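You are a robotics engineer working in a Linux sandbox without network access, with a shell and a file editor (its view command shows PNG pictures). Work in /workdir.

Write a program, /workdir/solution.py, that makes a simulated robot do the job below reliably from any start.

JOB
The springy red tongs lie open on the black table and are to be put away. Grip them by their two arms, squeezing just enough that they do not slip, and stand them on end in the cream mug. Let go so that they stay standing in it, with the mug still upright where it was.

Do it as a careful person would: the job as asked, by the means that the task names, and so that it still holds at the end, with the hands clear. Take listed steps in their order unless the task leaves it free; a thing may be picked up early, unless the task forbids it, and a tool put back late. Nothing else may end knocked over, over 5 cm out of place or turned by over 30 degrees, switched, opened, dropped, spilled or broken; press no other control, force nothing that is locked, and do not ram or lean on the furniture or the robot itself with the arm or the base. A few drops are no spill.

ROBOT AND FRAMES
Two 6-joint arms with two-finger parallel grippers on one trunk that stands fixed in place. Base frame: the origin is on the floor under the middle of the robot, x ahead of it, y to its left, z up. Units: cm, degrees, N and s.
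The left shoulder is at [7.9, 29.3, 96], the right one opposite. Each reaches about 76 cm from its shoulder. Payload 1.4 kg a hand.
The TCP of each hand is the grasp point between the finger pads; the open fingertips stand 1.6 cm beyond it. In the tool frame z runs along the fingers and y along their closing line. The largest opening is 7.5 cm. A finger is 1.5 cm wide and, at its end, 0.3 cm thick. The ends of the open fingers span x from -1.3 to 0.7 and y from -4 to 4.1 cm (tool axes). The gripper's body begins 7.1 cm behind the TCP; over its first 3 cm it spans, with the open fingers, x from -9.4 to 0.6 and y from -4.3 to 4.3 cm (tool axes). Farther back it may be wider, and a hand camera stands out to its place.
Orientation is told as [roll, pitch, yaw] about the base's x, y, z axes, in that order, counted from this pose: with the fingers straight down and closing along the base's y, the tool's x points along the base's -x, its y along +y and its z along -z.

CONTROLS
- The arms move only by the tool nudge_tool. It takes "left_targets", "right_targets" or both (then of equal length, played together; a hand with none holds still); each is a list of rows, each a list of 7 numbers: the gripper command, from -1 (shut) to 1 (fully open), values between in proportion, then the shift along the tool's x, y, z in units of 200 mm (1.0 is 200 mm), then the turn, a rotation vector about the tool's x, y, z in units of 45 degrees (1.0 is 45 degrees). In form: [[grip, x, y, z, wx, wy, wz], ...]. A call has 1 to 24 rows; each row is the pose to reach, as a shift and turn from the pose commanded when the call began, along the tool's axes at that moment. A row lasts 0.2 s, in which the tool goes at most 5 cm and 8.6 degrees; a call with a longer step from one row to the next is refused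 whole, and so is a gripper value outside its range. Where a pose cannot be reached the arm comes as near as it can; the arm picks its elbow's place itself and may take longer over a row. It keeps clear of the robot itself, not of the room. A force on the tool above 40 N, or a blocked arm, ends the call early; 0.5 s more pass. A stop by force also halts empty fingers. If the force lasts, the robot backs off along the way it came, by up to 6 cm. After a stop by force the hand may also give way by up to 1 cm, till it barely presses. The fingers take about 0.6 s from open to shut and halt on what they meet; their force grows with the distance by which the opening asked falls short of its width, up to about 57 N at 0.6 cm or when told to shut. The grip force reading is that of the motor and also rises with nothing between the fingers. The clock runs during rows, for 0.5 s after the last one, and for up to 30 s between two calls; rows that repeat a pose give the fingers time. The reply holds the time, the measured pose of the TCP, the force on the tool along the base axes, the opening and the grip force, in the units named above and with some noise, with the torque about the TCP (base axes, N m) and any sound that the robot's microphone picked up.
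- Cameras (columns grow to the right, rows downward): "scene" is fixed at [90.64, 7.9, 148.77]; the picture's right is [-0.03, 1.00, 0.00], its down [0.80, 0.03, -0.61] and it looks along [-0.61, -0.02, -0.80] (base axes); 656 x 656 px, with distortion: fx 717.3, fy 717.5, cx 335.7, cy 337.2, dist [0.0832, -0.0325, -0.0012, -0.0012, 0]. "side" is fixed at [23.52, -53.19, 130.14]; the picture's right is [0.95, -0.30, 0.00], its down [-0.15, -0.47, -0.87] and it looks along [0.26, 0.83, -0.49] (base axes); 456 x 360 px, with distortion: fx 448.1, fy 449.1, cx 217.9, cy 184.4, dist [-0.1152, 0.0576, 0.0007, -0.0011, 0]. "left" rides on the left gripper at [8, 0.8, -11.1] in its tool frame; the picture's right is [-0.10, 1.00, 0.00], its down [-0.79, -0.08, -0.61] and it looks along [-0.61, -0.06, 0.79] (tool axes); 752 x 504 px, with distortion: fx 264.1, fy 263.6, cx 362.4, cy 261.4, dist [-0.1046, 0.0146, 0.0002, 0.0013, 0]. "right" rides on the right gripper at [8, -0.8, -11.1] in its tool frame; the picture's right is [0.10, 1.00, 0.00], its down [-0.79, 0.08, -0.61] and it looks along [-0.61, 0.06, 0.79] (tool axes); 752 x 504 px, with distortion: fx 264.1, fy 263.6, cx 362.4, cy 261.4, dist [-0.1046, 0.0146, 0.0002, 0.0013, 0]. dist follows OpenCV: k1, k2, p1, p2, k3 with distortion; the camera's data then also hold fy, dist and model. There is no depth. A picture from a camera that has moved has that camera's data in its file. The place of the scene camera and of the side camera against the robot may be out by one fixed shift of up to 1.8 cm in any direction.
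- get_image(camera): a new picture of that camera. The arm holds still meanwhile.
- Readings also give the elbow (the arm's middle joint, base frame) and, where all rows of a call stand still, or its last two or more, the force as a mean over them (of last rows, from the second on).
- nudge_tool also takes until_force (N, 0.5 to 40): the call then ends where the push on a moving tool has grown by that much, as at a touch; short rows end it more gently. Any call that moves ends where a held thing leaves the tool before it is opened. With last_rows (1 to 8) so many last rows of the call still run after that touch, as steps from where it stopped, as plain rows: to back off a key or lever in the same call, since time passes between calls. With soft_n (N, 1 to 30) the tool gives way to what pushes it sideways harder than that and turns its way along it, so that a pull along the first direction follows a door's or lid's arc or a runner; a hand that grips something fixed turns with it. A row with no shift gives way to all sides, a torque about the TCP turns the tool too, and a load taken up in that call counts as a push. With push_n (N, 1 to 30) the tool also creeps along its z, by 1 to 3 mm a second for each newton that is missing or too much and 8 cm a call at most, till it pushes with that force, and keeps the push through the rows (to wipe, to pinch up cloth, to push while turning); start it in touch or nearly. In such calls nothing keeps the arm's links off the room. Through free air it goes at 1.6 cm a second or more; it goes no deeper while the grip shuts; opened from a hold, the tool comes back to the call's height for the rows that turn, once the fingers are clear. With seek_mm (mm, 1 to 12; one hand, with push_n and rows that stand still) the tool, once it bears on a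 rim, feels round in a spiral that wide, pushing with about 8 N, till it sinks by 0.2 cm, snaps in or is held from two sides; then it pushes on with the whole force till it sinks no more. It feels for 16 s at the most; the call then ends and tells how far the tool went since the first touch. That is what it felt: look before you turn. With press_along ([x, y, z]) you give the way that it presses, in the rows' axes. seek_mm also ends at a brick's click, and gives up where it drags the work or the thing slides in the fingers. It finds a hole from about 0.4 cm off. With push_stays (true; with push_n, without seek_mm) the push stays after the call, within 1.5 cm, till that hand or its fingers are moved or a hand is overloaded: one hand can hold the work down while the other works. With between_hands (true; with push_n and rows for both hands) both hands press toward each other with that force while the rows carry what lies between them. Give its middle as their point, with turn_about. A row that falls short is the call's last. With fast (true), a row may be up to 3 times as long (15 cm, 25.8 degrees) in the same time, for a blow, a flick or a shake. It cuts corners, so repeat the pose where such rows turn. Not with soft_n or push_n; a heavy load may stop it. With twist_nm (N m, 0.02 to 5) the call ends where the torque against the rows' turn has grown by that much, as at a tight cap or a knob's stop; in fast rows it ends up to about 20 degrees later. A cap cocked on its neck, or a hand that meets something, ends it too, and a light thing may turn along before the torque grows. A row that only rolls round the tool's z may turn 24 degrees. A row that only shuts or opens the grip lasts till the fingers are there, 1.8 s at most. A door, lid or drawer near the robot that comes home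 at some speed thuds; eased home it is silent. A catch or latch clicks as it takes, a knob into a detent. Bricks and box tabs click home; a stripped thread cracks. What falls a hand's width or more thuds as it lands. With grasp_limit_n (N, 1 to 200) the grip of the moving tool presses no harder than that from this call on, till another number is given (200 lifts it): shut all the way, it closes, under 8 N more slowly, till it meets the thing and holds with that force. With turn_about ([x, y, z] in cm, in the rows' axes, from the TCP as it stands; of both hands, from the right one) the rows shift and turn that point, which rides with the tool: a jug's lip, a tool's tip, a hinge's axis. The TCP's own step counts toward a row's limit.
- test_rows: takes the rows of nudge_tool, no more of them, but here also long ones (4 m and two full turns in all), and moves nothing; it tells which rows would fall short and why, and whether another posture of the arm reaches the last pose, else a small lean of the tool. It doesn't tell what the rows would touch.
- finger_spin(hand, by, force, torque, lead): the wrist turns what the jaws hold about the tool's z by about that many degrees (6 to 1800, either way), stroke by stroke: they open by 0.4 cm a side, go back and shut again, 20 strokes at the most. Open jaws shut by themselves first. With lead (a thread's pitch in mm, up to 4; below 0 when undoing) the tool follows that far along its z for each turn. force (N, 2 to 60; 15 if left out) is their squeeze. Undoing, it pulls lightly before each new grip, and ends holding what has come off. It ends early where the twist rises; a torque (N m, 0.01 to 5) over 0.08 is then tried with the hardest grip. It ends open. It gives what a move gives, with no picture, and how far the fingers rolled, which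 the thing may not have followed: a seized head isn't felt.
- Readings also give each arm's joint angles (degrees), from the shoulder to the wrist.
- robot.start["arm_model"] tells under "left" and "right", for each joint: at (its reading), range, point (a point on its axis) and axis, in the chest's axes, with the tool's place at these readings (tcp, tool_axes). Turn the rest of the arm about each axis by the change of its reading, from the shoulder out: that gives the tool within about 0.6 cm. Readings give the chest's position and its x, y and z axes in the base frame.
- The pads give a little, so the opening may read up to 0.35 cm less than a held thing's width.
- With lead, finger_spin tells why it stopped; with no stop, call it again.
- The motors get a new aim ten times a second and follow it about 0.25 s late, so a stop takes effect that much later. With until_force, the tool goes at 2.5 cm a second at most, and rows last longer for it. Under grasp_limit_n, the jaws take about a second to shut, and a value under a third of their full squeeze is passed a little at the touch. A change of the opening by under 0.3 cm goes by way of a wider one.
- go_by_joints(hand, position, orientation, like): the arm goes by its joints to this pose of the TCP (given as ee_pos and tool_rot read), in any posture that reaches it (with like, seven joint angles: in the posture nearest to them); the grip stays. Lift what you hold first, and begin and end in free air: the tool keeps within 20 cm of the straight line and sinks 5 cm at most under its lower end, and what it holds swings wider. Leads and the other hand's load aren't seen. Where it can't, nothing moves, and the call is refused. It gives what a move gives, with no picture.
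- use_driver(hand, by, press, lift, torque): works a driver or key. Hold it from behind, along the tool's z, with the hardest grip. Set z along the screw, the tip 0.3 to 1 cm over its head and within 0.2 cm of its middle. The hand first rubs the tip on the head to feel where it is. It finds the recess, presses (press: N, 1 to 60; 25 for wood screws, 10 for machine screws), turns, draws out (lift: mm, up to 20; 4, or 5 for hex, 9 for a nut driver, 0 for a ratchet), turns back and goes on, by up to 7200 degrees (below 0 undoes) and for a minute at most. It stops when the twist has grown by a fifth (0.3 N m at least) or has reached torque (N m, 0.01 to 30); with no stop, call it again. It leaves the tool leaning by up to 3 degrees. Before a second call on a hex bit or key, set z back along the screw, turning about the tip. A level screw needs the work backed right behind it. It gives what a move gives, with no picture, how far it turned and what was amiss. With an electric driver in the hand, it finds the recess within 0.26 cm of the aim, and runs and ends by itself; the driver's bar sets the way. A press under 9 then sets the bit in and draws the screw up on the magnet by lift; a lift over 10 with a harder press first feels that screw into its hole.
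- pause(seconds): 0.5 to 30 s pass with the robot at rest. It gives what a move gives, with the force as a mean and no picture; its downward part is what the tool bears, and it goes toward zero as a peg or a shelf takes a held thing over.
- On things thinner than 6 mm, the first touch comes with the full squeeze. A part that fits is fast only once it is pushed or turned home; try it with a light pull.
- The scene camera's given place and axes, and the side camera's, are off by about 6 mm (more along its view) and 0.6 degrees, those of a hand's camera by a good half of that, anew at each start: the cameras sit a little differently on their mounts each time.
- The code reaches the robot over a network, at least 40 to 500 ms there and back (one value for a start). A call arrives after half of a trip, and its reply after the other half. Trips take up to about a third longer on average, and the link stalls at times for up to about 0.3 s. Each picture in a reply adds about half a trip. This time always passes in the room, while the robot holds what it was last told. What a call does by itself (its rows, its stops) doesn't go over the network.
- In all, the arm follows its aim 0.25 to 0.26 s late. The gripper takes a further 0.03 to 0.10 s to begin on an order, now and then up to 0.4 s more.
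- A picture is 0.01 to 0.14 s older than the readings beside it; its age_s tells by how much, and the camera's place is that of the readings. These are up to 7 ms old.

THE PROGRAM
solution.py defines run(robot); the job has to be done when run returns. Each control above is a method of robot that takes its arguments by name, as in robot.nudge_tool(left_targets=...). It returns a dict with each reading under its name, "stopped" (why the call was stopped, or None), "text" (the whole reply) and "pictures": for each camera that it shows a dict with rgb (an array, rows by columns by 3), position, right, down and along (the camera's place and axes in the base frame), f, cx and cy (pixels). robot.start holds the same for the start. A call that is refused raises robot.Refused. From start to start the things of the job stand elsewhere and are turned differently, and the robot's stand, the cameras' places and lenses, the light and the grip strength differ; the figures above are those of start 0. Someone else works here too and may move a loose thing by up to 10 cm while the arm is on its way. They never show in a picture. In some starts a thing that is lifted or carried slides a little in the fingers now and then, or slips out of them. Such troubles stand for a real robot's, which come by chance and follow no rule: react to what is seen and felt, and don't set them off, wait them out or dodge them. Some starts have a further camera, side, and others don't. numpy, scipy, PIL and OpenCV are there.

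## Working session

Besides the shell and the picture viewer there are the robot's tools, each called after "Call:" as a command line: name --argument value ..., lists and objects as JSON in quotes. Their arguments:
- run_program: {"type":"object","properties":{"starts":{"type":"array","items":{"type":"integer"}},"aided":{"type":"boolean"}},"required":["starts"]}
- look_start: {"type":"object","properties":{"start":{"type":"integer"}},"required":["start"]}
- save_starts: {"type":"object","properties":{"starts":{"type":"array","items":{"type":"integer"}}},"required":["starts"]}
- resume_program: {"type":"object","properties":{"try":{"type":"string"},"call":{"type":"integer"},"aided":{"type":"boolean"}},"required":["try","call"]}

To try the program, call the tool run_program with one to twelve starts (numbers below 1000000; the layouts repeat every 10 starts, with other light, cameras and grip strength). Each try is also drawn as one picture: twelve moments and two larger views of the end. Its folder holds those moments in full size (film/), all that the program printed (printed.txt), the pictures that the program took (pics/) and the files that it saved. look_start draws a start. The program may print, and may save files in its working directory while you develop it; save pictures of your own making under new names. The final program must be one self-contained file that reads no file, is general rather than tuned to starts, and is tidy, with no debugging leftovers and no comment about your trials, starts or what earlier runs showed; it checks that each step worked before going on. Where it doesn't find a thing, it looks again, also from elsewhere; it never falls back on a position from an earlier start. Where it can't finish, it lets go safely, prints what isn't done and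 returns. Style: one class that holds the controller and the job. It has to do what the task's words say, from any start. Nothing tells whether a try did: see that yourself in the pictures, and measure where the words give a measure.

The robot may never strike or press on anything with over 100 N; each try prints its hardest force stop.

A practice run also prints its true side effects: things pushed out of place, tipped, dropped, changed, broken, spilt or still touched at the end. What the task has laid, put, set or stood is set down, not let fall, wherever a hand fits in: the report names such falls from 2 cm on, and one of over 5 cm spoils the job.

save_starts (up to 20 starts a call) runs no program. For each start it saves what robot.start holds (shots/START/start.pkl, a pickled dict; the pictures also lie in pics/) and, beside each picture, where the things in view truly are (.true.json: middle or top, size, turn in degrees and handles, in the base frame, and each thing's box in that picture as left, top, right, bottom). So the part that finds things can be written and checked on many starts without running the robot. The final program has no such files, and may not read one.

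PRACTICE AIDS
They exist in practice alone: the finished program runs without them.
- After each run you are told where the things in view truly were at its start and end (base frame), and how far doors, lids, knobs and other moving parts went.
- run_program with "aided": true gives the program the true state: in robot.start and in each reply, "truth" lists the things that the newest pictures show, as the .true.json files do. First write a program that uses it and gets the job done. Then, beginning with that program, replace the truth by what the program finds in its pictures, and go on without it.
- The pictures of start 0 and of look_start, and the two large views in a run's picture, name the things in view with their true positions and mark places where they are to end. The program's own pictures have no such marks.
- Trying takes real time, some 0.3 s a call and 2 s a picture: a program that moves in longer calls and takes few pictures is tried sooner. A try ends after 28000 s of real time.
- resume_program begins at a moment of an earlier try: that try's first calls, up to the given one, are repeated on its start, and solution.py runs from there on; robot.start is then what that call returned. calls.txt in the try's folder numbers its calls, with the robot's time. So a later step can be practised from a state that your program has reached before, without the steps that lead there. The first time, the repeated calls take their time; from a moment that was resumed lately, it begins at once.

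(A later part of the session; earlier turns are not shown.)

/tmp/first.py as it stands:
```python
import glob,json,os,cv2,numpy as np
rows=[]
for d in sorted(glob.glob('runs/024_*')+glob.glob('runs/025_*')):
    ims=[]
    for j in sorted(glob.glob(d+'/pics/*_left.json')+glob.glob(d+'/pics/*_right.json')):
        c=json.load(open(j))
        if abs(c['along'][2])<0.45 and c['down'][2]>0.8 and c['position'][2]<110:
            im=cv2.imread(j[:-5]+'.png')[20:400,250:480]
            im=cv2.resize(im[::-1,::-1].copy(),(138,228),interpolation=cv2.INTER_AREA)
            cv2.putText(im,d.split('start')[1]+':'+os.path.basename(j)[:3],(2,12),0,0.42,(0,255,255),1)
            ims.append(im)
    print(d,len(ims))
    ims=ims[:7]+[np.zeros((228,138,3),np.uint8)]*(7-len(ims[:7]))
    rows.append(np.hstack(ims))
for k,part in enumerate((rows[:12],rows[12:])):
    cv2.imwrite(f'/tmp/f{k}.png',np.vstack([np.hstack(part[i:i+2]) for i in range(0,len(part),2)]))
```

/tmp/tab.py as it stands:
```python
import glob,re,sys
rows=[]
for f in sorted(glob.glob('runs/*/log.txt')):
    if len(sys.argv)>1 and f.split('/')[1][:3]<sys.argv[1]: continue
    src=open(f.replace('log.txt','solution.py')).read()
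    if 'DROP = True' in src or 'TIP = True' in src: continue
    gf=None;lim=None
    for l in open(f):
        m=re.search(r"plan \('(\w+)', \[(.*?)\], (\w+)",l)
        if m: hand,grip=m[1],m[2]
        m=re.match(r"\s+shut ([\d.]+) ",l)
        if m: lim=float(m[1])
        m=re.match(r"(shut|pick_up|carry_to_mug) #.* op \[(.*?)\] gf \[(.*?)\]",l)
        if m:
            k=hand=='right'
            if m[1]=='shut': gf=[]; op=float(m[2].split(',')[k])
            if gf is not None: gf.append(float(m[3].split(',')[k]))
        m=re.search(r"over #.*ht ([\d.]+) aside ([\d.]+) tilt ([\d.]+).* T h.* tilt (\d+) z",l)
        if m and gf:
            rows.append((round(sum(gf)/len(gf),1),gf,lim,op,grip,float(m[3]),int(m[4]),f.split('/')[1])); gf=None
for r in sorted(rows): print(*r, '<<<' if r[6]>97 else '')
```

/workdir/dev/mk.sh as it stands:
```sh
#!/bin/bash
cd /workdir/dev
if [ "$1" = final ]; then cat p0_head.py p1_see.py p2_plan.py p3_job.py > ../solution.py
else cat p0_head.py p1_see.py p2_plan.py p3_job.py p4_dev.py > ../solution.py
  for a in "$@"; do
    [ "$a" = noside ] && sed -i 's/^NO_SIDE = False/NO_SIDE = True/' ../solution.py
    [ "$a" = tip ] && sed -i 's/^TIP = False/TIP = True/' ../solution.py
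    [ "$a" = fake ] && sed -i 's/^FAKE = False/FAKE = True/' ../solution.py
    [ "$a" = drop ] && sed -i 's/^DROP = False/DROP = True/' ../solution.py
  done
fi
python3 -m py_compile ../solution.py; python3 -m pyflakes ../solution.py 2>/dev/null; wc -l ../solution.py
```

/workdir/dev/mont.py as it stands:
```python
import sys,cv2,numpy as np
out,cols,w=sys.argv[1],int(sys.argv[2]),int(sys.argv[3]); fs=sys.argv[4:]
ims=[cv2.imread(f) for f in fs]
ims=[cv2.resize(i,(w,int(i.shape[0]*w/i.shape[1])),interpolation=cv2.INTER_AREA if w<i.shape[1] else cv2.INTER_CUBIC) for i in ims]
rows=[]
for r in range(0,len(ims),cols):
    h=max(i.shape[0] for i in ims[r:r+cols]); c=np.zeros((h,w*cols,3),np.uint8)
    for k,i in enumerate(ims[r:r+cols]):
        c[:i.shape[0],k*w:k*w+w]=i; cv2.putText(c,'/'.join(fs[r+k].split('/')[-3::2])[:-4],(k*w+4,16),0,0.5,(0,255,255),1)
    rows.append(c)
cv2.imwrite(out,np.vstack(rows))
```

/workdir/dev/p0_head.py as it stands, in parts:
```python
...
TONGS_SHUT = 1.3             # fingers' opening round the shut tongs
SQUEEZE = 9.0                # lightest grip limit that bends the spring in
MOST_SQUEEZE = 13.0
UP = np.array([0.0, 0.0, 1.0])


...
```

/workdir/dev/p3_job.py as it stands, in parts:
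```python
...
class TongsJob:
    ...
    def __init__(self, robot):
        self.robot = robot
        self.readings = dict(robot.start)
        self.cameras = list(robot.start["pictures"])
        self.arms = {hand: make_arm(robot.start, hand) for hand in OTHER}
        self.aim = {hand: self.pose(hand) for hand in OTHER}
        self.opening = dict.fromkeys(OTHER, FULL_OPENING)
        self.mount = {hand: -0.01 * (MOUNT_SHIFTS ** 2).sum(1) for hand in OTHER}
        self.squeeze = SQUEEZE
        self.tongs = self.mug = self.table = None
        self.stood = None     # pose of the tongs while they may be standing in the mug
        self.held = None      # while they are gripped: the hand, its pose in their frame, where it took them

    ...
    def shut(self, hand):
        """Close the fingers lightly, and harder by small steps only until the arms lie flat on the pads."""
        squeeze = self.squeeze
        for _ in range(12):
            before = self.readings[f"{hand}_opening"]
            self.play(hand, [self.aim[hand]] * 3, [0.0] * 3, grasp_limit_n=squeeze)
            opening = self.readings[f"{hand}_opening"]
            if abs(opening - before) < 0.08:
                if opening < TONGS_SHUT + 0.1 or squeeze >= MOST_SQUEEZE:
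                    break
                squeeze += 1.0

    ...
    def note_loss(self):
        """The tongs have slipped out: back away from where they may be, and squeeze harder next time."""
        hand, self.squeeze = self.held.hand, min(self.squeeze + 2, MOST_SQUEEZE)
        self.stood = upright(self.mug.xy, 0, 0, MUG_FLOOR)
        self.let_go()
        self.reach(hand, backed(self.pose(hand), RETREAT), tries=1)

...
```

```bash
cd /workdir/dev && python3 - <<'EOF'
def sub(f,a,b):
    s=open(f).read(); assert s.count(a)==1,(f,a,s.count(a)); open(f,'w').write(s.replace(a,b))
sub('p0_head.py','''SQUEEZE = 9.0                # lightest grip limit that bends the spring in
MOST_SQUEEZE = 13.0
''','''SQUEEZE = 9.0                # lightest grip limit that bends the spring in
MOST_SQUEEZE = 18.0
HOLD = 9.0                   # grip force from which their own weight can't swing them in the fingers
''')
sub('p3_job.py','        self.squeeze = SQUEEZE\n','        self.hold = HOLD\n')
sub('p3_job.py','''        """Close the fingers lightly, and harder by small steps only until the arms lie flat on the pads."""
        squeeze = self.squeeze
        for _ in range(12):
''','''        """Close the fingers lightly, and harder by small steps only until the tongs are held without slip."""
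        squeeze = SQUEEZE
        for _ in range(18):
''')
sub('p3_job.py','''            opening = self.readings[f"{hand}_opening"]
            if abs(opening - before) < 0.08:
                if opening < TONGS_SHUT + 0.1 or squeeze >= MOST_SQUEEZE:
''','''            opening, force = self.readings[f"{hand}_opening"], self.readings[f"{hand}_grip_force"]
            if abs(opening - before) < 0.08:
                flat_on_pads = opening < TONGS_SHUT + 0.1
                if force > self.hold + (0 if flat_on_pads else 3) or squeeze >= MOST_SQUEEZE:
''')
sub('p3_job.py','        hand, self.squeeze = self.held.hand, min(self.squeeze + 2, MOST_SQUEEZE)\n','        hand, self.hold = self.held.hand, self.hold + 2\n')
EOF
grep -n "squeeze" p3_job.py p4_dev.py | cut -c1-160; ./mk.sh
```

```text
p3_job.py:112:        squeeze = SQUEEZE
p3_job.py:115:            self.play(hand, [self.aim[hand]] * 3, [0.0] * 3, grasp_limit_n=squeeze)
p3_job.py:119:                if force > self.hold + (0 if flat_on_pads else 3) or squeeze >= MOST_SQUEEZE:
p3_job.py:121:                squeeze += 1.0
p3_job.py:124:        """Whether the fingers are as far apart as the squeezed tongs are wide."""
p3_job.py:280:        """The tongs have slipped out: back away from where they may be, and squeeze harder next time."""
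1386 ../solution.py
```

Call:
run_program --starts '[1101,1106,1107,20310,330313,62,81,83,80,74,95,92]' --aided true

```text
start 1101: the program ran to its end; ended at 136 s after 118 calls; force stops 0; side effects: none; picture: runs/028_start1101/film.png
truly, at the start (base frame, cm): tongs middle [58.2, 11.5, 77.5], turned 173.0 degrees; mug middle [58.0, -6.9, 80.7], turned -149.0 degrees; leaf crumb middle [66.5, 17.0, 76.1], turned 30.0 degrees; small screw lid middle [66.0, -19.0, 76.7], turned -90.0 degrees; leaf crumb middle [70.0, 7.0, 76.1], turned -80.0 degrees
truly, at the end (base frame, cm): tongs middle [58.8, -6.9, 86.9], turned 40.0 degrees; used mug top [59.5, -6.0, 76.7], turned -149.0 degrees; mug middle [58.0, -6.9, 80.7], turned -149.0 degrees; small screw lid middle [66.0, -19.0, 76.7], turned -90.0 degrees
truly, parts that move: scale tare button slides from 0 (shut) to 2 (open) mm: -0 at the start, -0 to -0 on the way, -0 at the end; scale power button slides from 0 (shut) to 2 (open) mm: -0 at the start, -0 to -0 on the way, -0 at the end; syrup pump slides from 0 (shut) to 13 (open) mm: -0 at the start, -0 to -0 on the way, -0 at the end
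Done: the tongs stand in the mug. ['straddle', 'pick_up', '13:1.29/11.0N', 'b5 tip0.64', 'lay_down', '10:1.3/11.0N', 'b0 tip0.45', 'watch', 'watch']

start 1106: the program ran to its end; ended at 148 s after 101 calls; force stops 0; side effects: none; picture: runs/028_start1106/film.png
truly, at the start (base frame, cm): tongs middle [54.1, 16.0, 77.5], turned 144.0 degrees; used mug top [57.5, 0.3, 76.7], turned -51.0 degrees; mug middle [58.6, -1.1, 80.7], turned -51.0 degrees; small screw lid middle [71.0, -14.0, 76.7], turned -90.0 degrees
truly, at the end (base frame, cm): tongs middle [57.1, -0.8, 86.9], turned 148.0 degrees; used mug top [57.5, 0.3, 76.7], turned -51.0 degrees
truly, parts that move: scale tare button slides from 0 (shut) to 2 (open) mm: -0 at the start, -0 to -0 on the way, -0 at the end; syrup pump slides from 0 (shut) to 13 (open) mm: -0 at the start, -0 to -0 on the way, -0 at the end; scale power button slides from 0 (shut) to 2 (open) mm: -0 at the start, -0 to -0 on the way, -0 at the end
Done: the tongs stand in the mug. ['12:1.29/13.9N', 'b0 tip0.43', 'lay_down', '13:1.31/13.4N', 'b0 tip0.46', 'watch']

start 1107: the program ran to its end; ended at 97 s after 76 calls; force stops 0; side effects: none; picture: runs/028_start1107/film.png
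truly, at the start (base frame, cm): tongs middle [44.9, 11.7, 77.5], turned -158.0 degrees; used mug top [40.9, -2.3, 76.7], turned -129.0 degrees; mug middle [39.8, -3.7, 80.7], turned -129.0 degrees
truly, at the end (base frame, cm): tongs middle [39.9, -2.8, 86.9], turned 82.0 degrees; used mug top [40.9, -2.3, 76.7], turned -129.0 degrees; mug middle [39.8, -3.7, 80.7], turned -129.0 degrees; small screw lid middle [66.0, -19.0, 76.7], turned -90.0 degrees
truly, parts that move: scale tare button slides from 0 (shut) to 2 (open) mm: -0 at the start, -0 to -0 on the way, -0 at the end; scale power button slides from 0 (shut) to 2 (open) mm: -0 at the start, -0 to -0 on the way, -0 at the end
Done: the tongs stand in the mug. ['straddle', 'pick_up', '12:1.31/10.2N', 'b5 tip0.60', 'watch']

start 20310: the program ran to its end; ended at 75 s after 60 calls; force stops 0; side effects: none; picture: runs/028_start20310/film.png
truly, at the start (base frame, cm): tongs middle [45.7, 6.9, 77.5], turned 53.0 degrees; used mug top [65.8, 4.1, 76.7], turned -97.0 degrees; mug middle [65.6, 2.3, 80.7], turned -97.0 degrees; leaf crumb middle [71.5, 22.0, 76.1], turned 30.0 degrees; stalk end middle [70.2, 29.8, 76.1], turned 60.0 degrees; small screw lid middle [71.0, -14.0, 76.7], turned -90.0 degrees; leaf crumb middle [75.0, 12.0, 76.1], turned -80.0 degrees
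truly, at the end (base frame, cm): tongs middle [65.2, 3.1, 86.9], turned 127.0 degrees; used mug top [65.7, 4.0, 76.7], turned -97.0 degrees
truly, parts that move: scale tare button slides from 0 (shut) to 2 (open) mm: -0 at the start, -0 to -0 on the way, -0 at the end; scale power button slides from 0 (shut) to 2 (open) mm: -0 at the start, -0 to -0 on the way, -0 at the end; syrup pump slides from 0 (shut) to 13 (open) mm: -0 at the start, -0 to -0 on the way, -0 at the end
Done: the tongs stand in the mug. ['11:1.3/11.9N', 'b0 tip0.68', 'watch']

start 330313: the program ran to its end; ended at 96 s after 63 calls; force stops 0; side effects: none; picture: runs/028_start330313/film.png
truly, at the start (base frame, cm): tongs middle [50.5, 13.2, 77.5], turned 48.0 degrees; used mug top [63.1, -7.3, 76.7], turned 160.0 degrees; mug middle [61.4, -6.7, 80.7], turned 160.0 degrees
truly, at the end (base frame, cm): tongs middle [62.5, -8.3, 86.9], turned -30.0 degrees; used mug top [63.1, -7.3, 76.7], turned 160.0 degrees
truly, parts that move: scale tare button slides from 0 (shut) to 2 (open) mm: -0 at the start, -0 to -0 on the way, -0 at the end; syrup pump slides from 0 (shut) to 13 (open) mm: -0 at the start, -0 to -0 on the way, -0 at the end
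Done: the tongs stand in the mug. ['13:1.28/10.7N', 'b0 tip0.73', 'watch']

start 62: the program ran to its end; ended at 180 s after 124 calls; force stops 0; side effects: none; picture: runs/028_start62/film.png
truly, at the start (base frame, cm): tongs middle [57.3, -2.6, 77.5], turned -78.0 degrees; used mug top [60.6, -20.8, 76.7], turned -77.0 degrees; mug middle [61.0, -22.6, 80.7], turned -77.0 degrees
truly, at the end (base frame, cm): tongs middle [60.7, -22.4, 87.0], turned 136.0 degrees; used mug top [60.6, -20.9, 76.7], turned -77.0 degrees; mug middle [61.0, -22.6, 80.7], turned -77.0 degrees
truly, parts that move: scale tare button slides from 0 (shut) to 2 (open) mm: -0 at the start, -0 to -0 on the way, -0 at the end; scale power button slides from 0 (shut) to 2 (open) mm: -0 at the start, -0 to -0 on the way, -0 at the end; syrup pump slides from 0 (shut) to 13 (open) mm: -0 at the start, -0 to -0 on the way, -0 at the end
Done: the tongs stand in the mug. ['straddle', 'pick_up', '10:1.31/11.3N', 'b15 tip1.00', 'lay_down', '13:1.31/10.5N', 'b5 tip0.46', 'watch']

start 81: the program ran to its end; ended at 139 s after 113 calls; force stops 0; side effects: none; picture: runs/028_start81/film.png
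truly, at the start (base frame, cm): tongs middle [58.2, 11.5, 77.5], turned 173.0 degrees; used mug top [59.5, -6.0, 76.7], turned -149.0 degrees; mug middle [58.0, -6.9, 80.7], turned -149.0 degrees; small screw lid middle [66.0, -19.0, 76.7], turned -90.0 degrees
truly, at the end (base frame, cm): tongs middle [58.8, -6.9, 86.9], turned 59.0 degrees; used mug top [59.5, -6.0, 76.7], turned -149.0 degrees; mug middle [57.9, -6.9, 80.7], turned -149.0 degrees; small screw lid middle [66.0, -19.0, 76.7], turned -90.0 degrees
truly, parts that move: scale tare button slides from 0 (shut) to 2 (open) mm: -0 at the start, -0 to -0 on the way, -0 at the end; scale power button slides from 0 (shut) to 2 (open) mm: -0 at the start, -0 to -0 on the way, -0 at the end; syrup pump slides from 0 (shut) to 13 (open) mm: -0 at the start, -0 to -0 on the way, -0 at the end
Done: the tongs stand in the mug. ['straddle', 'pick_up', '12:1.31/9.2N', 'b0 tip0.34', 'lay_down', '14:1.29/15.8N', 'b0 tip0.54', 'watch']

start 83: the program ran to its end; ended at 97 s after 69 calls; force stops 0; side effects: none; picture: runs/028_start83/film.png
truly, at the start (base frame, cm): tongs middle [50.5, 13.2, 77.5], turned 48.0 degrees; used mug top [63.1, -7.3, 76.7], turned 160.0 degrees; mug middle [61.4, -6.7, 80.7], turned 160.0 degrees
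truly, at the end (base frame, cm): tongs middle [62.1, -7.8, 86.9], turned -21.0 degrees; used mug top [63.1, -7.3, 76.7], turned 160.0 degrees
truly, parts that move: scale tare button slides from 0 (shut) to 2 (open) mm: -0 at the start, -0 to -0 on the way, -0 at the end; scale power button slides from 0 (shut) to 2 (open) mm: -0 at the start, -0 to -0 on the way, -0 at the end; syrup pump slides from 0 (shut) to 13 (open) mm: -0 at the start, -0 to -0 on the way, -0 at the end
Done: the tongs stand in the mug. ['12:1.3/9.7N', 'b0 tip0.31', 'watch']

start 80: the program ran to its end; ended at 76 s after 61 calls; force stops 0; side effects: none; picture: runs/028_start80/film.png
truly, at the start (base frame, cm): tongs middle [45.7, 6.9, 77.5], turned 53.0 degrees; used mug top [65.8, 4.1, 76.7], turned -97.0 degrees; mug middle [65.6, 2.3, 80.7], turned -97.0 degrees; leaf crumb middle [71.5, 22.0, 76.1], turned 30.0 degrees; stalk end middle [70.2, 29.8, 76.1], turned 60.0 degrees; small screw lid middle [71.0, -14.0, 76.7], turned -90.0 degrees; leaf crumb middle [75.0, 12.0, 76.1], turned -80.0 degrees
truly, at the end (base frame, cm): tongs middle [65.3, 3.1, 86.9], turned 113.0 degrees; used mug top [65.8, 4.0, 76.7], turned -97.0 degrees
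truly, parts that move: scale tare button slides from 0 (shut) to 2 (open) mm: -0 at the start, -0 to -0 on the way, -0 at the end; scale power button slides from 0 (shut) to 2 (open) mm: -0 at the start, -0 to -0 on the way, -0 at the end; syrup pump slides from 0 (shut) to 13 (open) mm: -0 at the start, -0 to -0 on the way, -0 at the end
Done: the tongs stand in the mug. ['13:1.33/9.7N', 'b0 tip0.18', 'watch']

start 74: the program ran to its end; ended at 160 s after 120 calls; force stops 0; side effects: none; picture: runs/028_start74/film.png
truly, at the start (base frame, cm): tongs middle [59.7, 13.9, 77.5], turned 93.0 degrees; used mug top [63.1, -6.9, 76.7], turned -69.0 degrees; mug middle [63.7, -8.6, 80.7], turned -69.0 degrees
truly, at the end (base frame, cm): tongs middle [62.5, -8.0, 86.9], turned 154.0 degrees; used mug top [63.1, -7.0, 76.7], turned -69.0 degrees; stalk end middle [68.9, 39.2, 76.1], turned -55.0 degrees
truly, parts that move: scale tare button slides from 0 (shut) to 2 (open) mm: -0 at the start, -0 to -0 on the way, -0 at the end; scale power button slides from 0 (shut) to 2 (open) mm: -0 at the start, -0 to -0 on the way, -0 at the end; syrup pump slides from 0 (shut) to 13 (open) mm: -0 at the start, -0 to -0 on the way, -0 at the end
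Done: the tongs stand in the mug. ['straddle', 'pick_up', '11:1.29/13.0N', 'b-10 tip1.04', 'lay_down', '12:1.32/10.9N', 'b0 tip0.31', 'watch']

start 95: the program ran to its end; ended at 81 s after 65 calls; force stops 0; side effects: none; picture: runs/028_start95/film.png
truly, at the start (base frame, cm): tongs middle [60.1, 12.8, 77.5], turned -121.0 degrees; used mug top [44.4, -13.8, 76.7], turned -151.0 degrees; mug middle [42.8, -14.7, 80.7], turned -151.0 degrees
truly, at the end (base frame, cm): tongs middle [43.2, -14.1, 86.9], turned 31.0 degrees; used mug top [44.3, -13.8, 76.7], turned -151.0 degrees; mug middle [42.8, -14.7, 80.7], turned -151.0 degrees
truly, parts that move: scale tare button slides from 0 (shut) to 2 (open) mm: -0 at the start, -0 to -0 on the way, -0 at the end; scale power button slides from 0 (shut) to 2 (open) mm: -0 at the start, -0 to -0 on the way, -0 at the end; syrup pump slides from 0 (shut) to 13 (open) mm: -0 at the start, -0 to -0 on the way, -0 at the end
Done: the tongs stand in the mug. ['12:1.3/9.2N', 'b15 tip0.61', 'watch']

start 92: the program ran to its end; ended at 82 s after 61 calls; force stops 0; side effects: none; picture: runs/028_start92/film.png
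truly, at the start (base frame, cm): tongs middle [57.3, -2.6, 77.5], turned -78.0 degrees; used mug top [60.6, -20.8, 76.7], turned -77.0 degrees; mug middle [61.0, -22.5, 80.7], turned -77.0 degrees
truly, at the end (base frame, cm): tongs middle [61.4, -21.6, 86.9], turned 123.0 degrees; used mug top [60.6, -20.8, 76.7], turned -77.0 degrees; mug middle [61.0, -22.6, 80.7], turned -77.0 degrees
truly, parts that move: scale tare button slides from 0 (shut) to 2 (open) mm: -0 at the start, -0 to -0 on the way, -0 at the end; scale power button slides from 0 (shut) to 2 (open) mm: -0 at the start, -0 to -0 on the way, -0 at the end; syrup pump slides from 0 (shut) to 13 (open) mm: -0 at the start, -0 to -0 on the way, -0 at the end
Done: the tongs stand in the mug. ['14:1.32/9.7N', 'b20 tip0.64', 'watch']
```

```bash
cd /workdir && (cd dev && ./mk.sh final) && python3 /tmp/tab.py 028; for f in runs/028_*/log.txt; do grep -E "^ +shut |^shut" $f | awk '{ if ($1=="shut" && $2 ~ /^#/) printf("| "); else printf("%d:%s/%s ", $2,$4,$5) } END {print ""}'; done | cut -c1-260
```

```text
1239 ../solution.py
9.2 [9.2, 9.1, 9.4] 12.0 1.3 1, 0, 15 6.5 84 028_start95 
9.4 [9.7, 9.3, 9.3] 12.0 1.3 1, 10, 0 3.2 88 028_start83 
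9.8 [9.7, 9.8, 10.0] 14.0 1.32 1, 0, 20 5.9 85 028_start92 
10.0 [9.7, 10.2, 10.0] 13.0 1.33 1, 10, 0 5.1 86 028_start80 
10.3 [10.2, 10.1, 10.5] 12.0 1.31 1, 5, 5 6.2 85 028_start1107 
10.4 [10.9, 10.0, 10.4] 12.0 1.32 1, 5, 0 5.1 88 028_start74 
10.7 [10.5, 10.1, 11.4] 13.0 1.31 1, 0, 5 6.2 85 028_start62 
11.1 [10.7, 11.5, 11.1] 13.0 1.28 1, 15, 0 2.8 88 028_start330313 
11.3 [11.0, 11.3, 11.7] 10.0 1.3 1, 10, 0 2.0 89 028_start1101 
12.0 [11.9, 12.0, 12.1] 11.0 1.3 1, 10, 0 3.3 87 028_start20310 
13.0 [13.4, 12.6, 13.1] 13.0 1.31 1, 10, 0 3.5 89 028_start1106 
15.4 [15.8, 15.3, 15.1] 14.0 1.29 1, 10, 0 2.0 88 028_start81 
9:1.44/6.4 9:1.44/6.4 10:1.44/6.3 11:1.3/7.8 11:1.3/7.9 12:1.3/7.8 13:1.29/11.0 | 9:1.59/5.5 9:1.58/6.1 10:1.3/11.4 10:1.3/11.0 | 
9:1.82/4.9 9:1.82/5.5 10:1.47/6.5 10:1.47/6.2 11:1.47/6.5 12:1.29/12.9 12:1.29/13.9 | 9:1.76/5.3 9:1.76/5.2 10:1.5/6.7 10:1.5/6.7 11:1.5/6.3 12:1.35/6.7 12:1.35/7.8 13:1.31/13.4 | 
9:1.62/5.4 9:1.62/5.7 10:1.36/7.0 10:1.36/7.7 11:1.36/6.9 12:1.31/10.2 | 
9:1.9/5.3 9:1.9/5.2 10:1.51/6.6 10:1.51/6.9 11:1.3/11.6 11:1.3/11.9 | 
9:1.83/5.6 9:1.83/5.7 10:1.51/6.7 10:1.51/6.2 11:1.29/7.5 11:1.29/7.8 12:1.29/7.8 13:1.28/10.7 | 
9:1.59/5.9 9:1.58/5.8 10:1.31/10.8 10:1.31/11.3 | 9:1.86/5.9 9:1.87/5.8 10:1.58/6.1 10:1.58/6.2 11:1.52/7.3 12:1.31/7.9 12:1.31/7.9 13:1.31/10.5 | 
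9:2.26/4.9 9:1.77/5.7 9:1.47/6.2 9:1.47/6.6 10:1.47/6.3 11:1.29/12.9 11:1.29/13.0 | 9:1.68/5.6 9:1.68/5.4 10:1.42/7.4 10:1.42/6.9 11:1.42/7.1 12:1.32/10.9 12:1.32/10.9 | 
9:1.48/6.6 9:1.48/6.8 10:1.48/7.1 11:1.48/7.3 12:1.32/7.5 12:1.32/7.6 13:1.33/9.7 | 
9:2.01/5.7 9:2.01/6.2 10:1.66/6.4 10:1.66/6.1 11:1.36/6.9 11:1.36/7.0 12:1.31/9.2 | 9:1.51/6.5 9:1.51/6.3 10:1.51/6.4 11:1.51/6.7 12:1.3/9.3 12:1.3/8.2 13:1.3/8.9 14:1.29/15.8 | 
9:1.63/5.2 9:1.63/5.3 10:1.33/6.7 10:1.33/7.1 11:1.33/6.8 12:1.3/9.7 | 
9:2.3/5.7 9:2.3/6.0 10:2.01/6.2 10:2.01/6.4 11:1.77/7.8 11:1.77/7.9 12:1.77/8.2 13:1.77/8.2 14:1.32/10.0 14:1.32/9.7 | 
9:2.13/6.1 9:2.13/6.3 10:2.13/6.7 11:1.82/6.8 11:1.82/6.8 12:1.3/9.8 12:1.3/9.2 | 
```

```bash
cd /workdir && diff dev/final_v1.py solution.py; python3 dev/chk.py; grep -c "development hooks\|truth\|pickle" solution.py; ls runs | tail -3
```

```text
24c24,25
< MOST_SQUEEZE = 13.0
---
> MOST_SQUEEZE = 18.0
> HOLD = 9.0                   # grip force from which their own weight can't swing them in the fingers
837c838
<         self.squeeze = SQUEEZE
---
>         self.hold = HOLD
924,926c925,927
<         """Close the fingers lightly, and harder by small steps only until the arms lie flat on the pads."""
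<         squeeze = self.squeeze
<         for _ in range(12):
---
>         """Close the fingers lightly, and harder by small steps only until the tongs are held without slip."""
>         squeeze = SQUEEZE
>         for _ in range(18):
929c930
<             opening = self.readings[f"{hand}_opening"]
---
>             opening, force = self.readings[f"{hand}_opening"], self.readings[f"{hand}_grip_force"]
931c932,933
<                 if opening < TONGS_SHUT + 0.1 or squeeze >= MOST_SQUEEZE:
---
>                 flat_on_pads = opening < TONGS_SHUT + 0.1
>                 if force > self.hold + (0 if flat_on_pads else 3) or squeeze >= MOST_SQUEEZE:
1093c1095
<         hand, self.squeeze = self.held.hand, min(self.squeeze + 2, MOST_SQUEEZE)
---
>         hand, self.hold = self.held.hand, self.hold + 2
nodoc inverse; nodoc shifted; nodoc halfway; nodoc circle; nodoc in_picture; nodoc run; nodoc ring; nodoc state; nodoc misfit; nodoc guesses; nodoc gaps; unused __init__
nodoc __init__; nodoc pose; nodoc angles; nodoc set_fingers; nodoc look_round; nodoc sight_mugs; nodoc run; ['N', 'INTER_LINEAR', 'BORDER_REPLICATE', 'V', 'BORDER_CONSTANT', 'MORPH_OPEN', 'CC_STAT_AREA']
0
028_start83
028_start92
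028_start95
```

Call:
run_program --starts '[5120,15231,25342,35453,45564,55675,65786,75897,85908,96019,106123,116236]'

```text
start 5120: the program ran to its end; ended at 97 s after 71 calls; force stops 0; side effects: none; picture: runs/029_start5120/film.png
truly, at the start (base frame, cm): tongs middle [45.7, 6.9, 77.5], turned 53.0 degrees; used mug top [65.8, 4.1, 76.7], turned -97.0 degrees; mug middle [65.6, 2.3, 80.7], turned -97.0 degrees; small screw lid middle [71.0, -14.0, 76.7], turned -90.0 degrees
truly, at the end (base frame, cm): tongs middle [66.3, 3.0, 86.9], turned 71.0 degrees; used mug top [65.8, 4.0, 76.7], turned -97.0 degrees
truly, parts that move: scale tare button slides from 0 (shut) to 2 (open) mm: -0 at the start, -0 to -0 on the way, -0 at the end; scale power button slides from 0 (shut) to 2 (open) mm: -0 at the start, -0 to -0 on the way, -0 at the end; syrup pump slides from 0 (shut) to 13 (open) mm: -0 at the start, -0 to -0 on the way, -0 at the end
Done: the tongs stand in the mug.

start 15231: the program ran to its end; ended at 171 s after 103 calls; force stops 0; side effects: none; picture: runs/029_start15231/film.png
truly, at the start (base frame, cm): tongs middle [58.2, 11.5, 77.5], turned 173.0 degrees; used mug top [59.5, -6.0, 76.7], turned -149.0 degrees; mug middle [58.0, -6.9, 80.7], turned -149.0 degrees
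truly, at the end (base frame, cm): tongs middle [58.9, -6.9, 86.9], turned 43.0 degrees; used mug top [59.5, -6.0, 76.7], turned -149.0 degrees; stalk end middle [65.2, 24.8, 76.1], turned 60.0 degrees; mug middle [58.0, -6.9, 80.7], turned -149.0 degrees; small screw lid middle [66.0, -19.0, 76.7], turned -90.0 degrees
truly, parts that move: scale tare button slides from 0 (shut) to 2 (open) mm: -0 at the start, -0 to -0 on the way, -0 at the end; scale power button slides from 0 (shut) to 2 (open) mm: -0 at the start, -0 to -0 on the way, -0 at the end; syrup pump slides from 0 (shut) to 13 (open) mm: -0 at the start, -0 to -0 on the way, -0 at the end
Done: the tongs stand in the mug.

start 25342: the program ran to its end; ended at 86 s after 63 calls; force stops 0; side effects: none; picture: runs/029_start25342/film.png
truly, at the start (base frame, cm): tongs middle [57.3, -2.6, 77.5], turned -78.0 degrees; mug middle [61.0, -22.6, 80.7], turned -77.0 degrees
truly, at the end (base frame, cm): tongs middle [61.3, -21.7, 86.9], turned 90.0 degrees; used mug top [60.6, -20.8, 76.7], turned -77.0 degrees; mug middle [61.0, -22.5, 80.7], turned -77.0 degrees
truly, parts that move: scale tare button slides from 0 (shut) to 2 (open) mm: -0 at the start, -0 to -0 on the way, -0 at the end; scale power button slides from 0 (shut) to 2 (open) mm: -0 at the start, -0 to -0 on the way, -0 at the end; syrup pump slides from 0 (shut) to 13 (open) mm: -0 at the start, -0 to -0 on the way, -0 at the end
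Done: the tongs stand in the mug.

start 35453: the program ran to its end; ended at 130 s after 74 calls; force stops 0; side effects: none; picture: runs/029_start35453/film.png
truly, at the start (base frame, cm): tongs middle [50.5, 13.2, 77.5], turned 48.0 degrees; used mug top [63.1, -7.3, 76.7], turned 160.0 degrees; mug middle [61.4, -6.7, 80.7], turned 160.0 degrees
truly, at the end (base frame, cm): tongs middle [62.5, -8.2, 86.9], turned -28.0 degrees; used mug top [63.1, -7.3, 76.7], turned 160.0 degrees
truly, parts that move: scale tare button slides from 0 (shut) to 2 (open) mm: -0 at the start, -0 to -0 on the way, -0 at the end; scale power button slides from 0 (shut) to 2 (open) mm: -0 at the start, -0 to -0 on the way, -0 at the end; syrup pump slides from 0 (shut) to 13 (open) mm: -0 at the start, -0 to -0 on the way, -0 at the end
Done: the tongs stand in the mug.

start 45564: the program ran to its end; ended at 106 s after 73 calls; force stops 0; side effects: none; picture: runs/029_start45564/film.png
truly, at the start (base frame, cm): tongs middle [59.7, 13.9, 77.5], turned 93.0 degrees; used mug top [63.1, -6.9, 76.7], turned -69.0 degrees; mug middle [63.7, -8.6, 80.7], turned -69.0 degrees; stalk end middle [70.2, 19.8, 76.1], turned 60.0 degrees
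truly, at the end (base frame, cm): tongs middle [62.5, -7.9, 86.9], turned 147.0 degrees; used mug top [63.1, -6.9, 76.7], turned -69.0 degrees
truly, parts that move: scale tare button slides from 0 (shut) to 2 (open) mm: -0 at the start, -0 to -0 on the way, -0 at the end; scale power button slides from 0 (shut) to 2 (open) mm: -0 at the start, -0 to -0 on the way, -0 at the end; syrup pump slides from 0 (shut) to 13 (open) mm: -0 at the start, -0 to -0 on the way, -0 at the end
Done: the tongs stand in the mug.

start 55675: the program ran to its end; ended at 87 s after 69 calls; force stops 0; side effects: none; picture: runs/029_start55675/film.png
truly, at the start (base frame, cm): tongs middle [60.1, 12.8, 77.5], turned -121.0 degrees; used mug top [44.4, -13.8, 76.7], turned -151.0 degrees; mug middle [42.8, -14.7, 80.7], turned -151.0 degrees
truly, at the end (base frame, cm): tongs middle [43.6, -14.5, 87.0], turned -156.0 degrees; used mug top [44.4, -13.8, 76.7], turned -151.0 degrees; mug middle [42.8, -14.7, 80.7], turned -151.0 degrees
truly, parts that move: scale tare button slides from 0 (shut) to 2 (open) mm: -0 at the start, -0 to -0 on the way, -0 at the end; scale power button slides from 0 (shut) to 2 (open) mm: -0 at the start, -0 to -0 on the way, -0 at the end
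Done: the tongs stand in the mug.

start 65786: the program ran to its end; ended at 124 s after 94 calls; force stops 0; side effects: none; picture: runs/029_start65786/film.png
truly, at the start (base frame, cm): tongs middle [54.1, 16.0, 77.5], turned 144.0 degrees; used mug top [57.5, 0.3, 76.7], turned -51.0 degrees; mug middle [58.6, -1.1, 80.7], turned -51.0 degrees
truly, at the end (base frame, cm): tongs middle [57.1, -0.5, 87.0], turned -118.0 degrees; used mug top [57.5, 0.3, 76.7], turned -51.0 degrees
truly, parts that move: scale tare button slides from 0 (shut) to 2 (open) mm: -0 at the start, -0 to -0 on the way, -0 at the end; scale power button slides from 0 (shut) to 2 (open) mm: -0 at the start, -0 to -0 on the way, -0 at the end; syrup pump slides from 0 (shut) to 13 (open) mm: -0 at the start, -0 to -0 on the way, -0 at the end
Done: the tongs stand in the mug.

start 75897: the program ran to its end; ended at 92 s after 66 calls; force stops 0; side effects: none; picture: runs/029_start75897/film.png
truly, at the start (base frame, cm): tongs middle [44.9, 11.7, 77.5], turned -158.0 degrees; used mug top [40.9, -2.3, 76.7], turned -129.0 degrees; mug middle [39.8, -3.7, 80.7], turned -129.0 degrees
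truly, at the end (base frame, cm): tongs middle [39.5, -3.3, 87.0], turned 65.0 degrees; used mug top [40.9, -2.3, 76.7], turned -129.0 degrees; mug middle [39.8, -3.7, 80.7], turned -129.0 degrees; small screw lid middle [66.0, -19.0, 76.7], turned -90.0 degrees
truly, parts that move: scale tare button slides from 0 (shut) to 2 (open) mm: -0 at the start, -0 to -0 on the way, -0 at the end; scale power button slides from 0 (shut) to 2 (open) mm: -0 at the start, -0 to -0 on the way, -0 at the end
Done: the tongs stand in the mug.

start 85908: the program ran to its end; ended at 96 s after 56 calls; force stops 0; side effects: none; picture: runs/029_start85908/film.png
truly, at the start (base frame, cm): tongs middle [45.4, 11.1, 77.5], turned -147.0 degrees; used mug top [47.4, -10.9, 76.7], turned -136.0 degrees; mug middle [46.1, -12.2, 80.7], turned -136.0 degrees; small screw lid middle [71.0, -14.0, 76.7], turned -90.0 degrees
truly, at the end (base frame, cm): tongs middle [46.6, -11.7, 86.9], turned 84.0 degrees; used mug top [47.4, -10.9, 76.7], turned -136.0 degrees; mug middle [46.1, -12.2, 80.7], turned -136.0 degrees
truly, parts that move: scale tare button slides from 0 (shut) to 2 (open) mm: -0 at the start, -0 to -0 on the way, -0 at the end; scale power button slides from 0 (shut) to 2 (open) mm: -0 at the start, -0 to -0 on the way, -0 at the end
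Done: the tongs stand in the mug.

start 96019: the program ran to its end; ended at 166 s after 98 calls; force stops 0; side effects: none; picture: runs/029_start96019/film.png
truly, at the start (base frame, cm): tongs middle [53.1, 19.8, 77.5], turned 158.0 degrees; mug middle [52.2, 5.0, 80.7], turned 70.0 degrees
truly, at the end (base frame, cm): tongs middle [51.2, 2.3, 86.9], turned -94.0 degrees; used mug top [51.6, 3.3, 76.7], turned 70.0 degrees; mug middle [52.2, 5.0, 80.7], turned 70.0 degrees
truly, parts that move: scale tare button slides from 0 (shut) to 2 (open) mm: -0 at the start, -0 to -0 on the way, -0 at the end; scale power button slides from 0 (shut) to 2 (open) mm: -0 at the start, -0 to -0 on the way, -0 at the end; syrup pump slides from 0 (shut) to 13 (open) mm: -0 at the start, -0 to -0 on the way, -0 at the end
Done: the tongs stand in the mug.

start 106123: the program ran to its end; ended at 70 s after 56 calls; force stops 0; side effects: none; picture: runs/029_start106123/film.png
truly, at the start (base frame, cm): tongs middle [50.5, 13.2, 77.5], turned 48.0 degrees; used mug top [63.1, -7.3, 76.7], turned 160.0 degrees; mug middle [61.4, -6.7, 80.7], turned 160.0 degrees
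truly, at the end (base frame, cm): tongs middle [62.5, -8.1, 87.0], turned -130.0 degrees; used mug top [63.1, -7.3, 76.7], turned 160.0 degrees
truly, parts that move: syrup pump slides from 0 (shut) to 13 (open) mm: -0 at the start, -0 to -0 on the way, -0 at the end
Done: the tongs stand in the mug.

start 116236: the program ran to its end; ended at 123 s after 88 calls; force stops 0; side effects: none; picture: runs/029_start116236/film.png
truly, at the start (base frame, cm): tongs middle [54.1, 16.0, 77.5], turned 144.0 degrees; used mug top [57.5, 0.3, 76.7], turned -51.0 degrees; mug middle [58.6, -1.1, 80.7], turned -51.0 degrees; stalk end middle [70.2, 29.8, 76.1], turned 60.0 degrees; small screw lid middle [71.0, -14.0, 76.7], turned -90.0 degrees
truly, at the end (base frame, cm): tongs middle [57.0, -0.6, 86.9], turned 158.0 degrees; used mug top [57.5, 0.3, 76.7], turned -51.0 degrees
truly, parts that move: scale tare button slides from 0 (shut) to 2 (open) mm: -0 at the start, -0 to -0 on the way, -0 at the end; syrup pump slides from 0 (shut) to 13 (open) mm: -0 at the start, -0 to -0 on the way, -0 at the end; scale power button slides from 0 (shut) to 2 (open) mm: -0 at the start, -0 to -0 on the way, -0 at the end
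Done: the tongs stand in the mug.
```

```bash
cd /workdir && cp solution.py dev/final_v2.py && python3 dev/mont.py /tmp/end029.png 4 480 runs/029_*/film/11_*.png && sed -i "s/glob.glob('runs\/024_\*')+glob.glob('runs\/025_\*')/glob.glob('runs\/029_*')/; s/(rows\[:12\],rows\[12:\])/(rows,)/" /tmp/first.py && python3 /tmp/first.py
```

```text
runs/029_start106123 4
runs/029_start116236 3
runs/029_start15231 3
runs/029_start25342 4
runs/029_start35453 4
runs/029_start45564 4
runs/029_start5120 4
runs/029_start55675 4
runs/029_start65786 4
runs/029_start75897 3
runs/029_start85908 4
runs/029_start96019 4
```

View /tmp/end029.png

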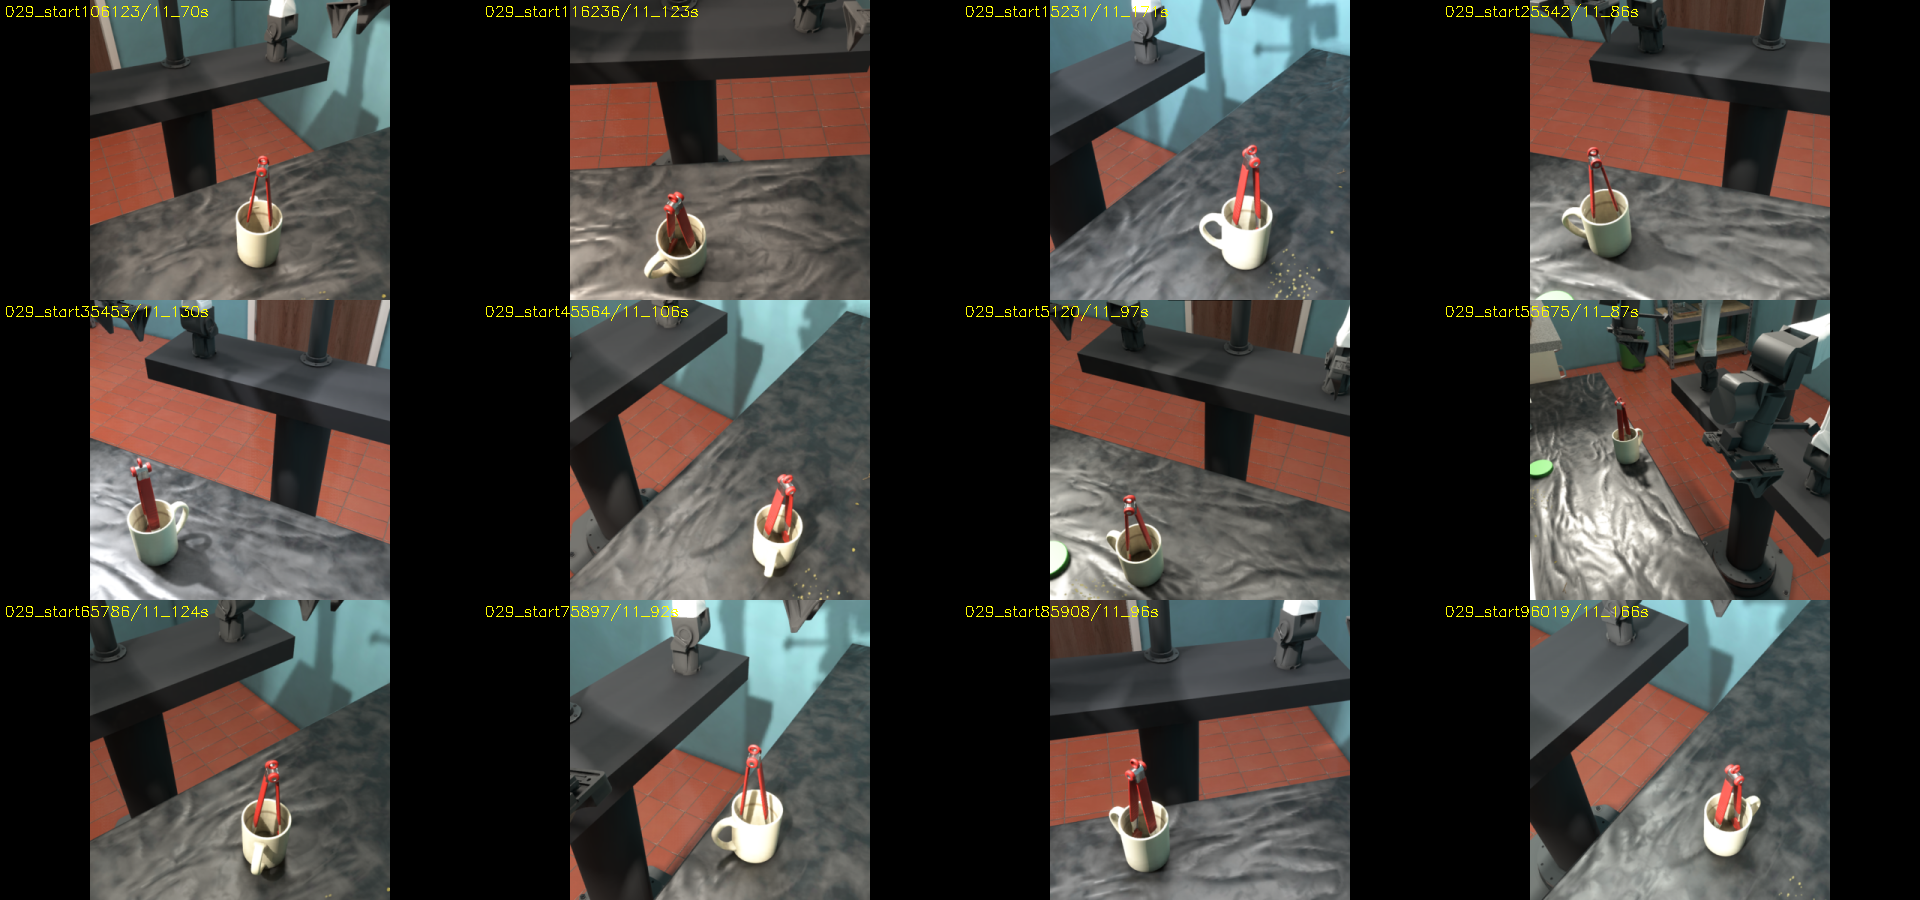

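View /tmp/f0.png

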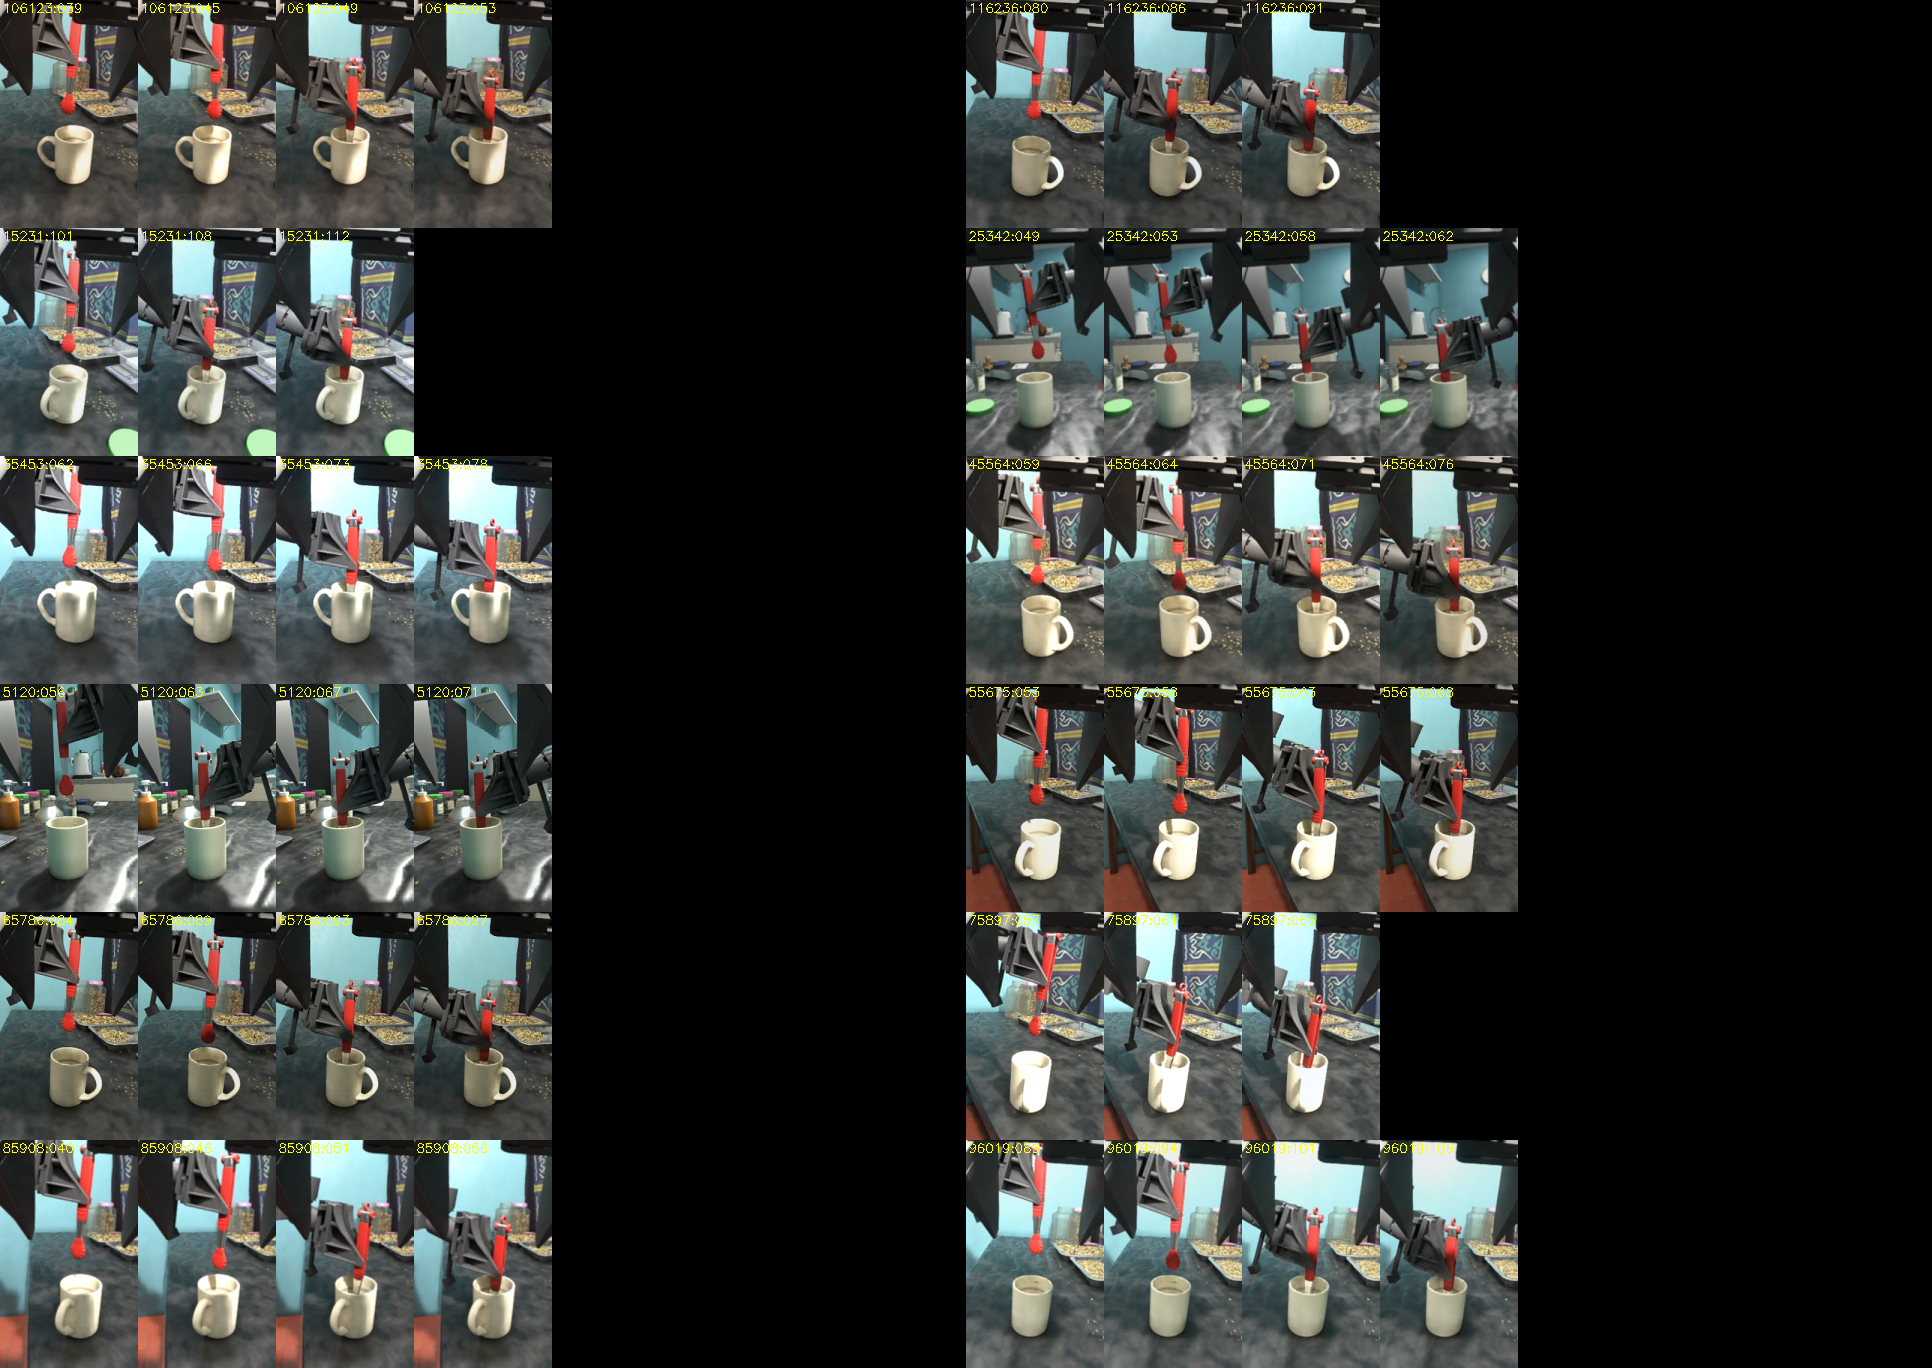

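```bash
cd /workdir && cat > /tmp/films.py <<'EOF'
import sys,glob,cv2,numpy as np,os
rows=[]
for d in sys.argv[2:]:
    fs=sorted(glob.glob(d+'/film/*.png'))[:10]; r=[]
    for f in fs:
        im=cv2.imread(f); h,w=im.shape[:2]; im=cv2.resize(im[:,(w-h)//2:(w+h)//2],(200,200),interpolation=cv2.INTER_AREA)
        cv2.putText(im,d.split('start')[1]+' '+os.path.basename(f)[3:-4],(2,12),0,0.45,(0,255,255),1); r.append(im)
    rows.append(np.hstack(r))
cv2.imwrite(sys.argv[1],np.vstack(rows))
EOF
python3 /tmp/films.py /tmp/films.png runs/029_start{5120,15231,35453,45564,55675,75897,96019,65786}
```

```text
(no output)
```

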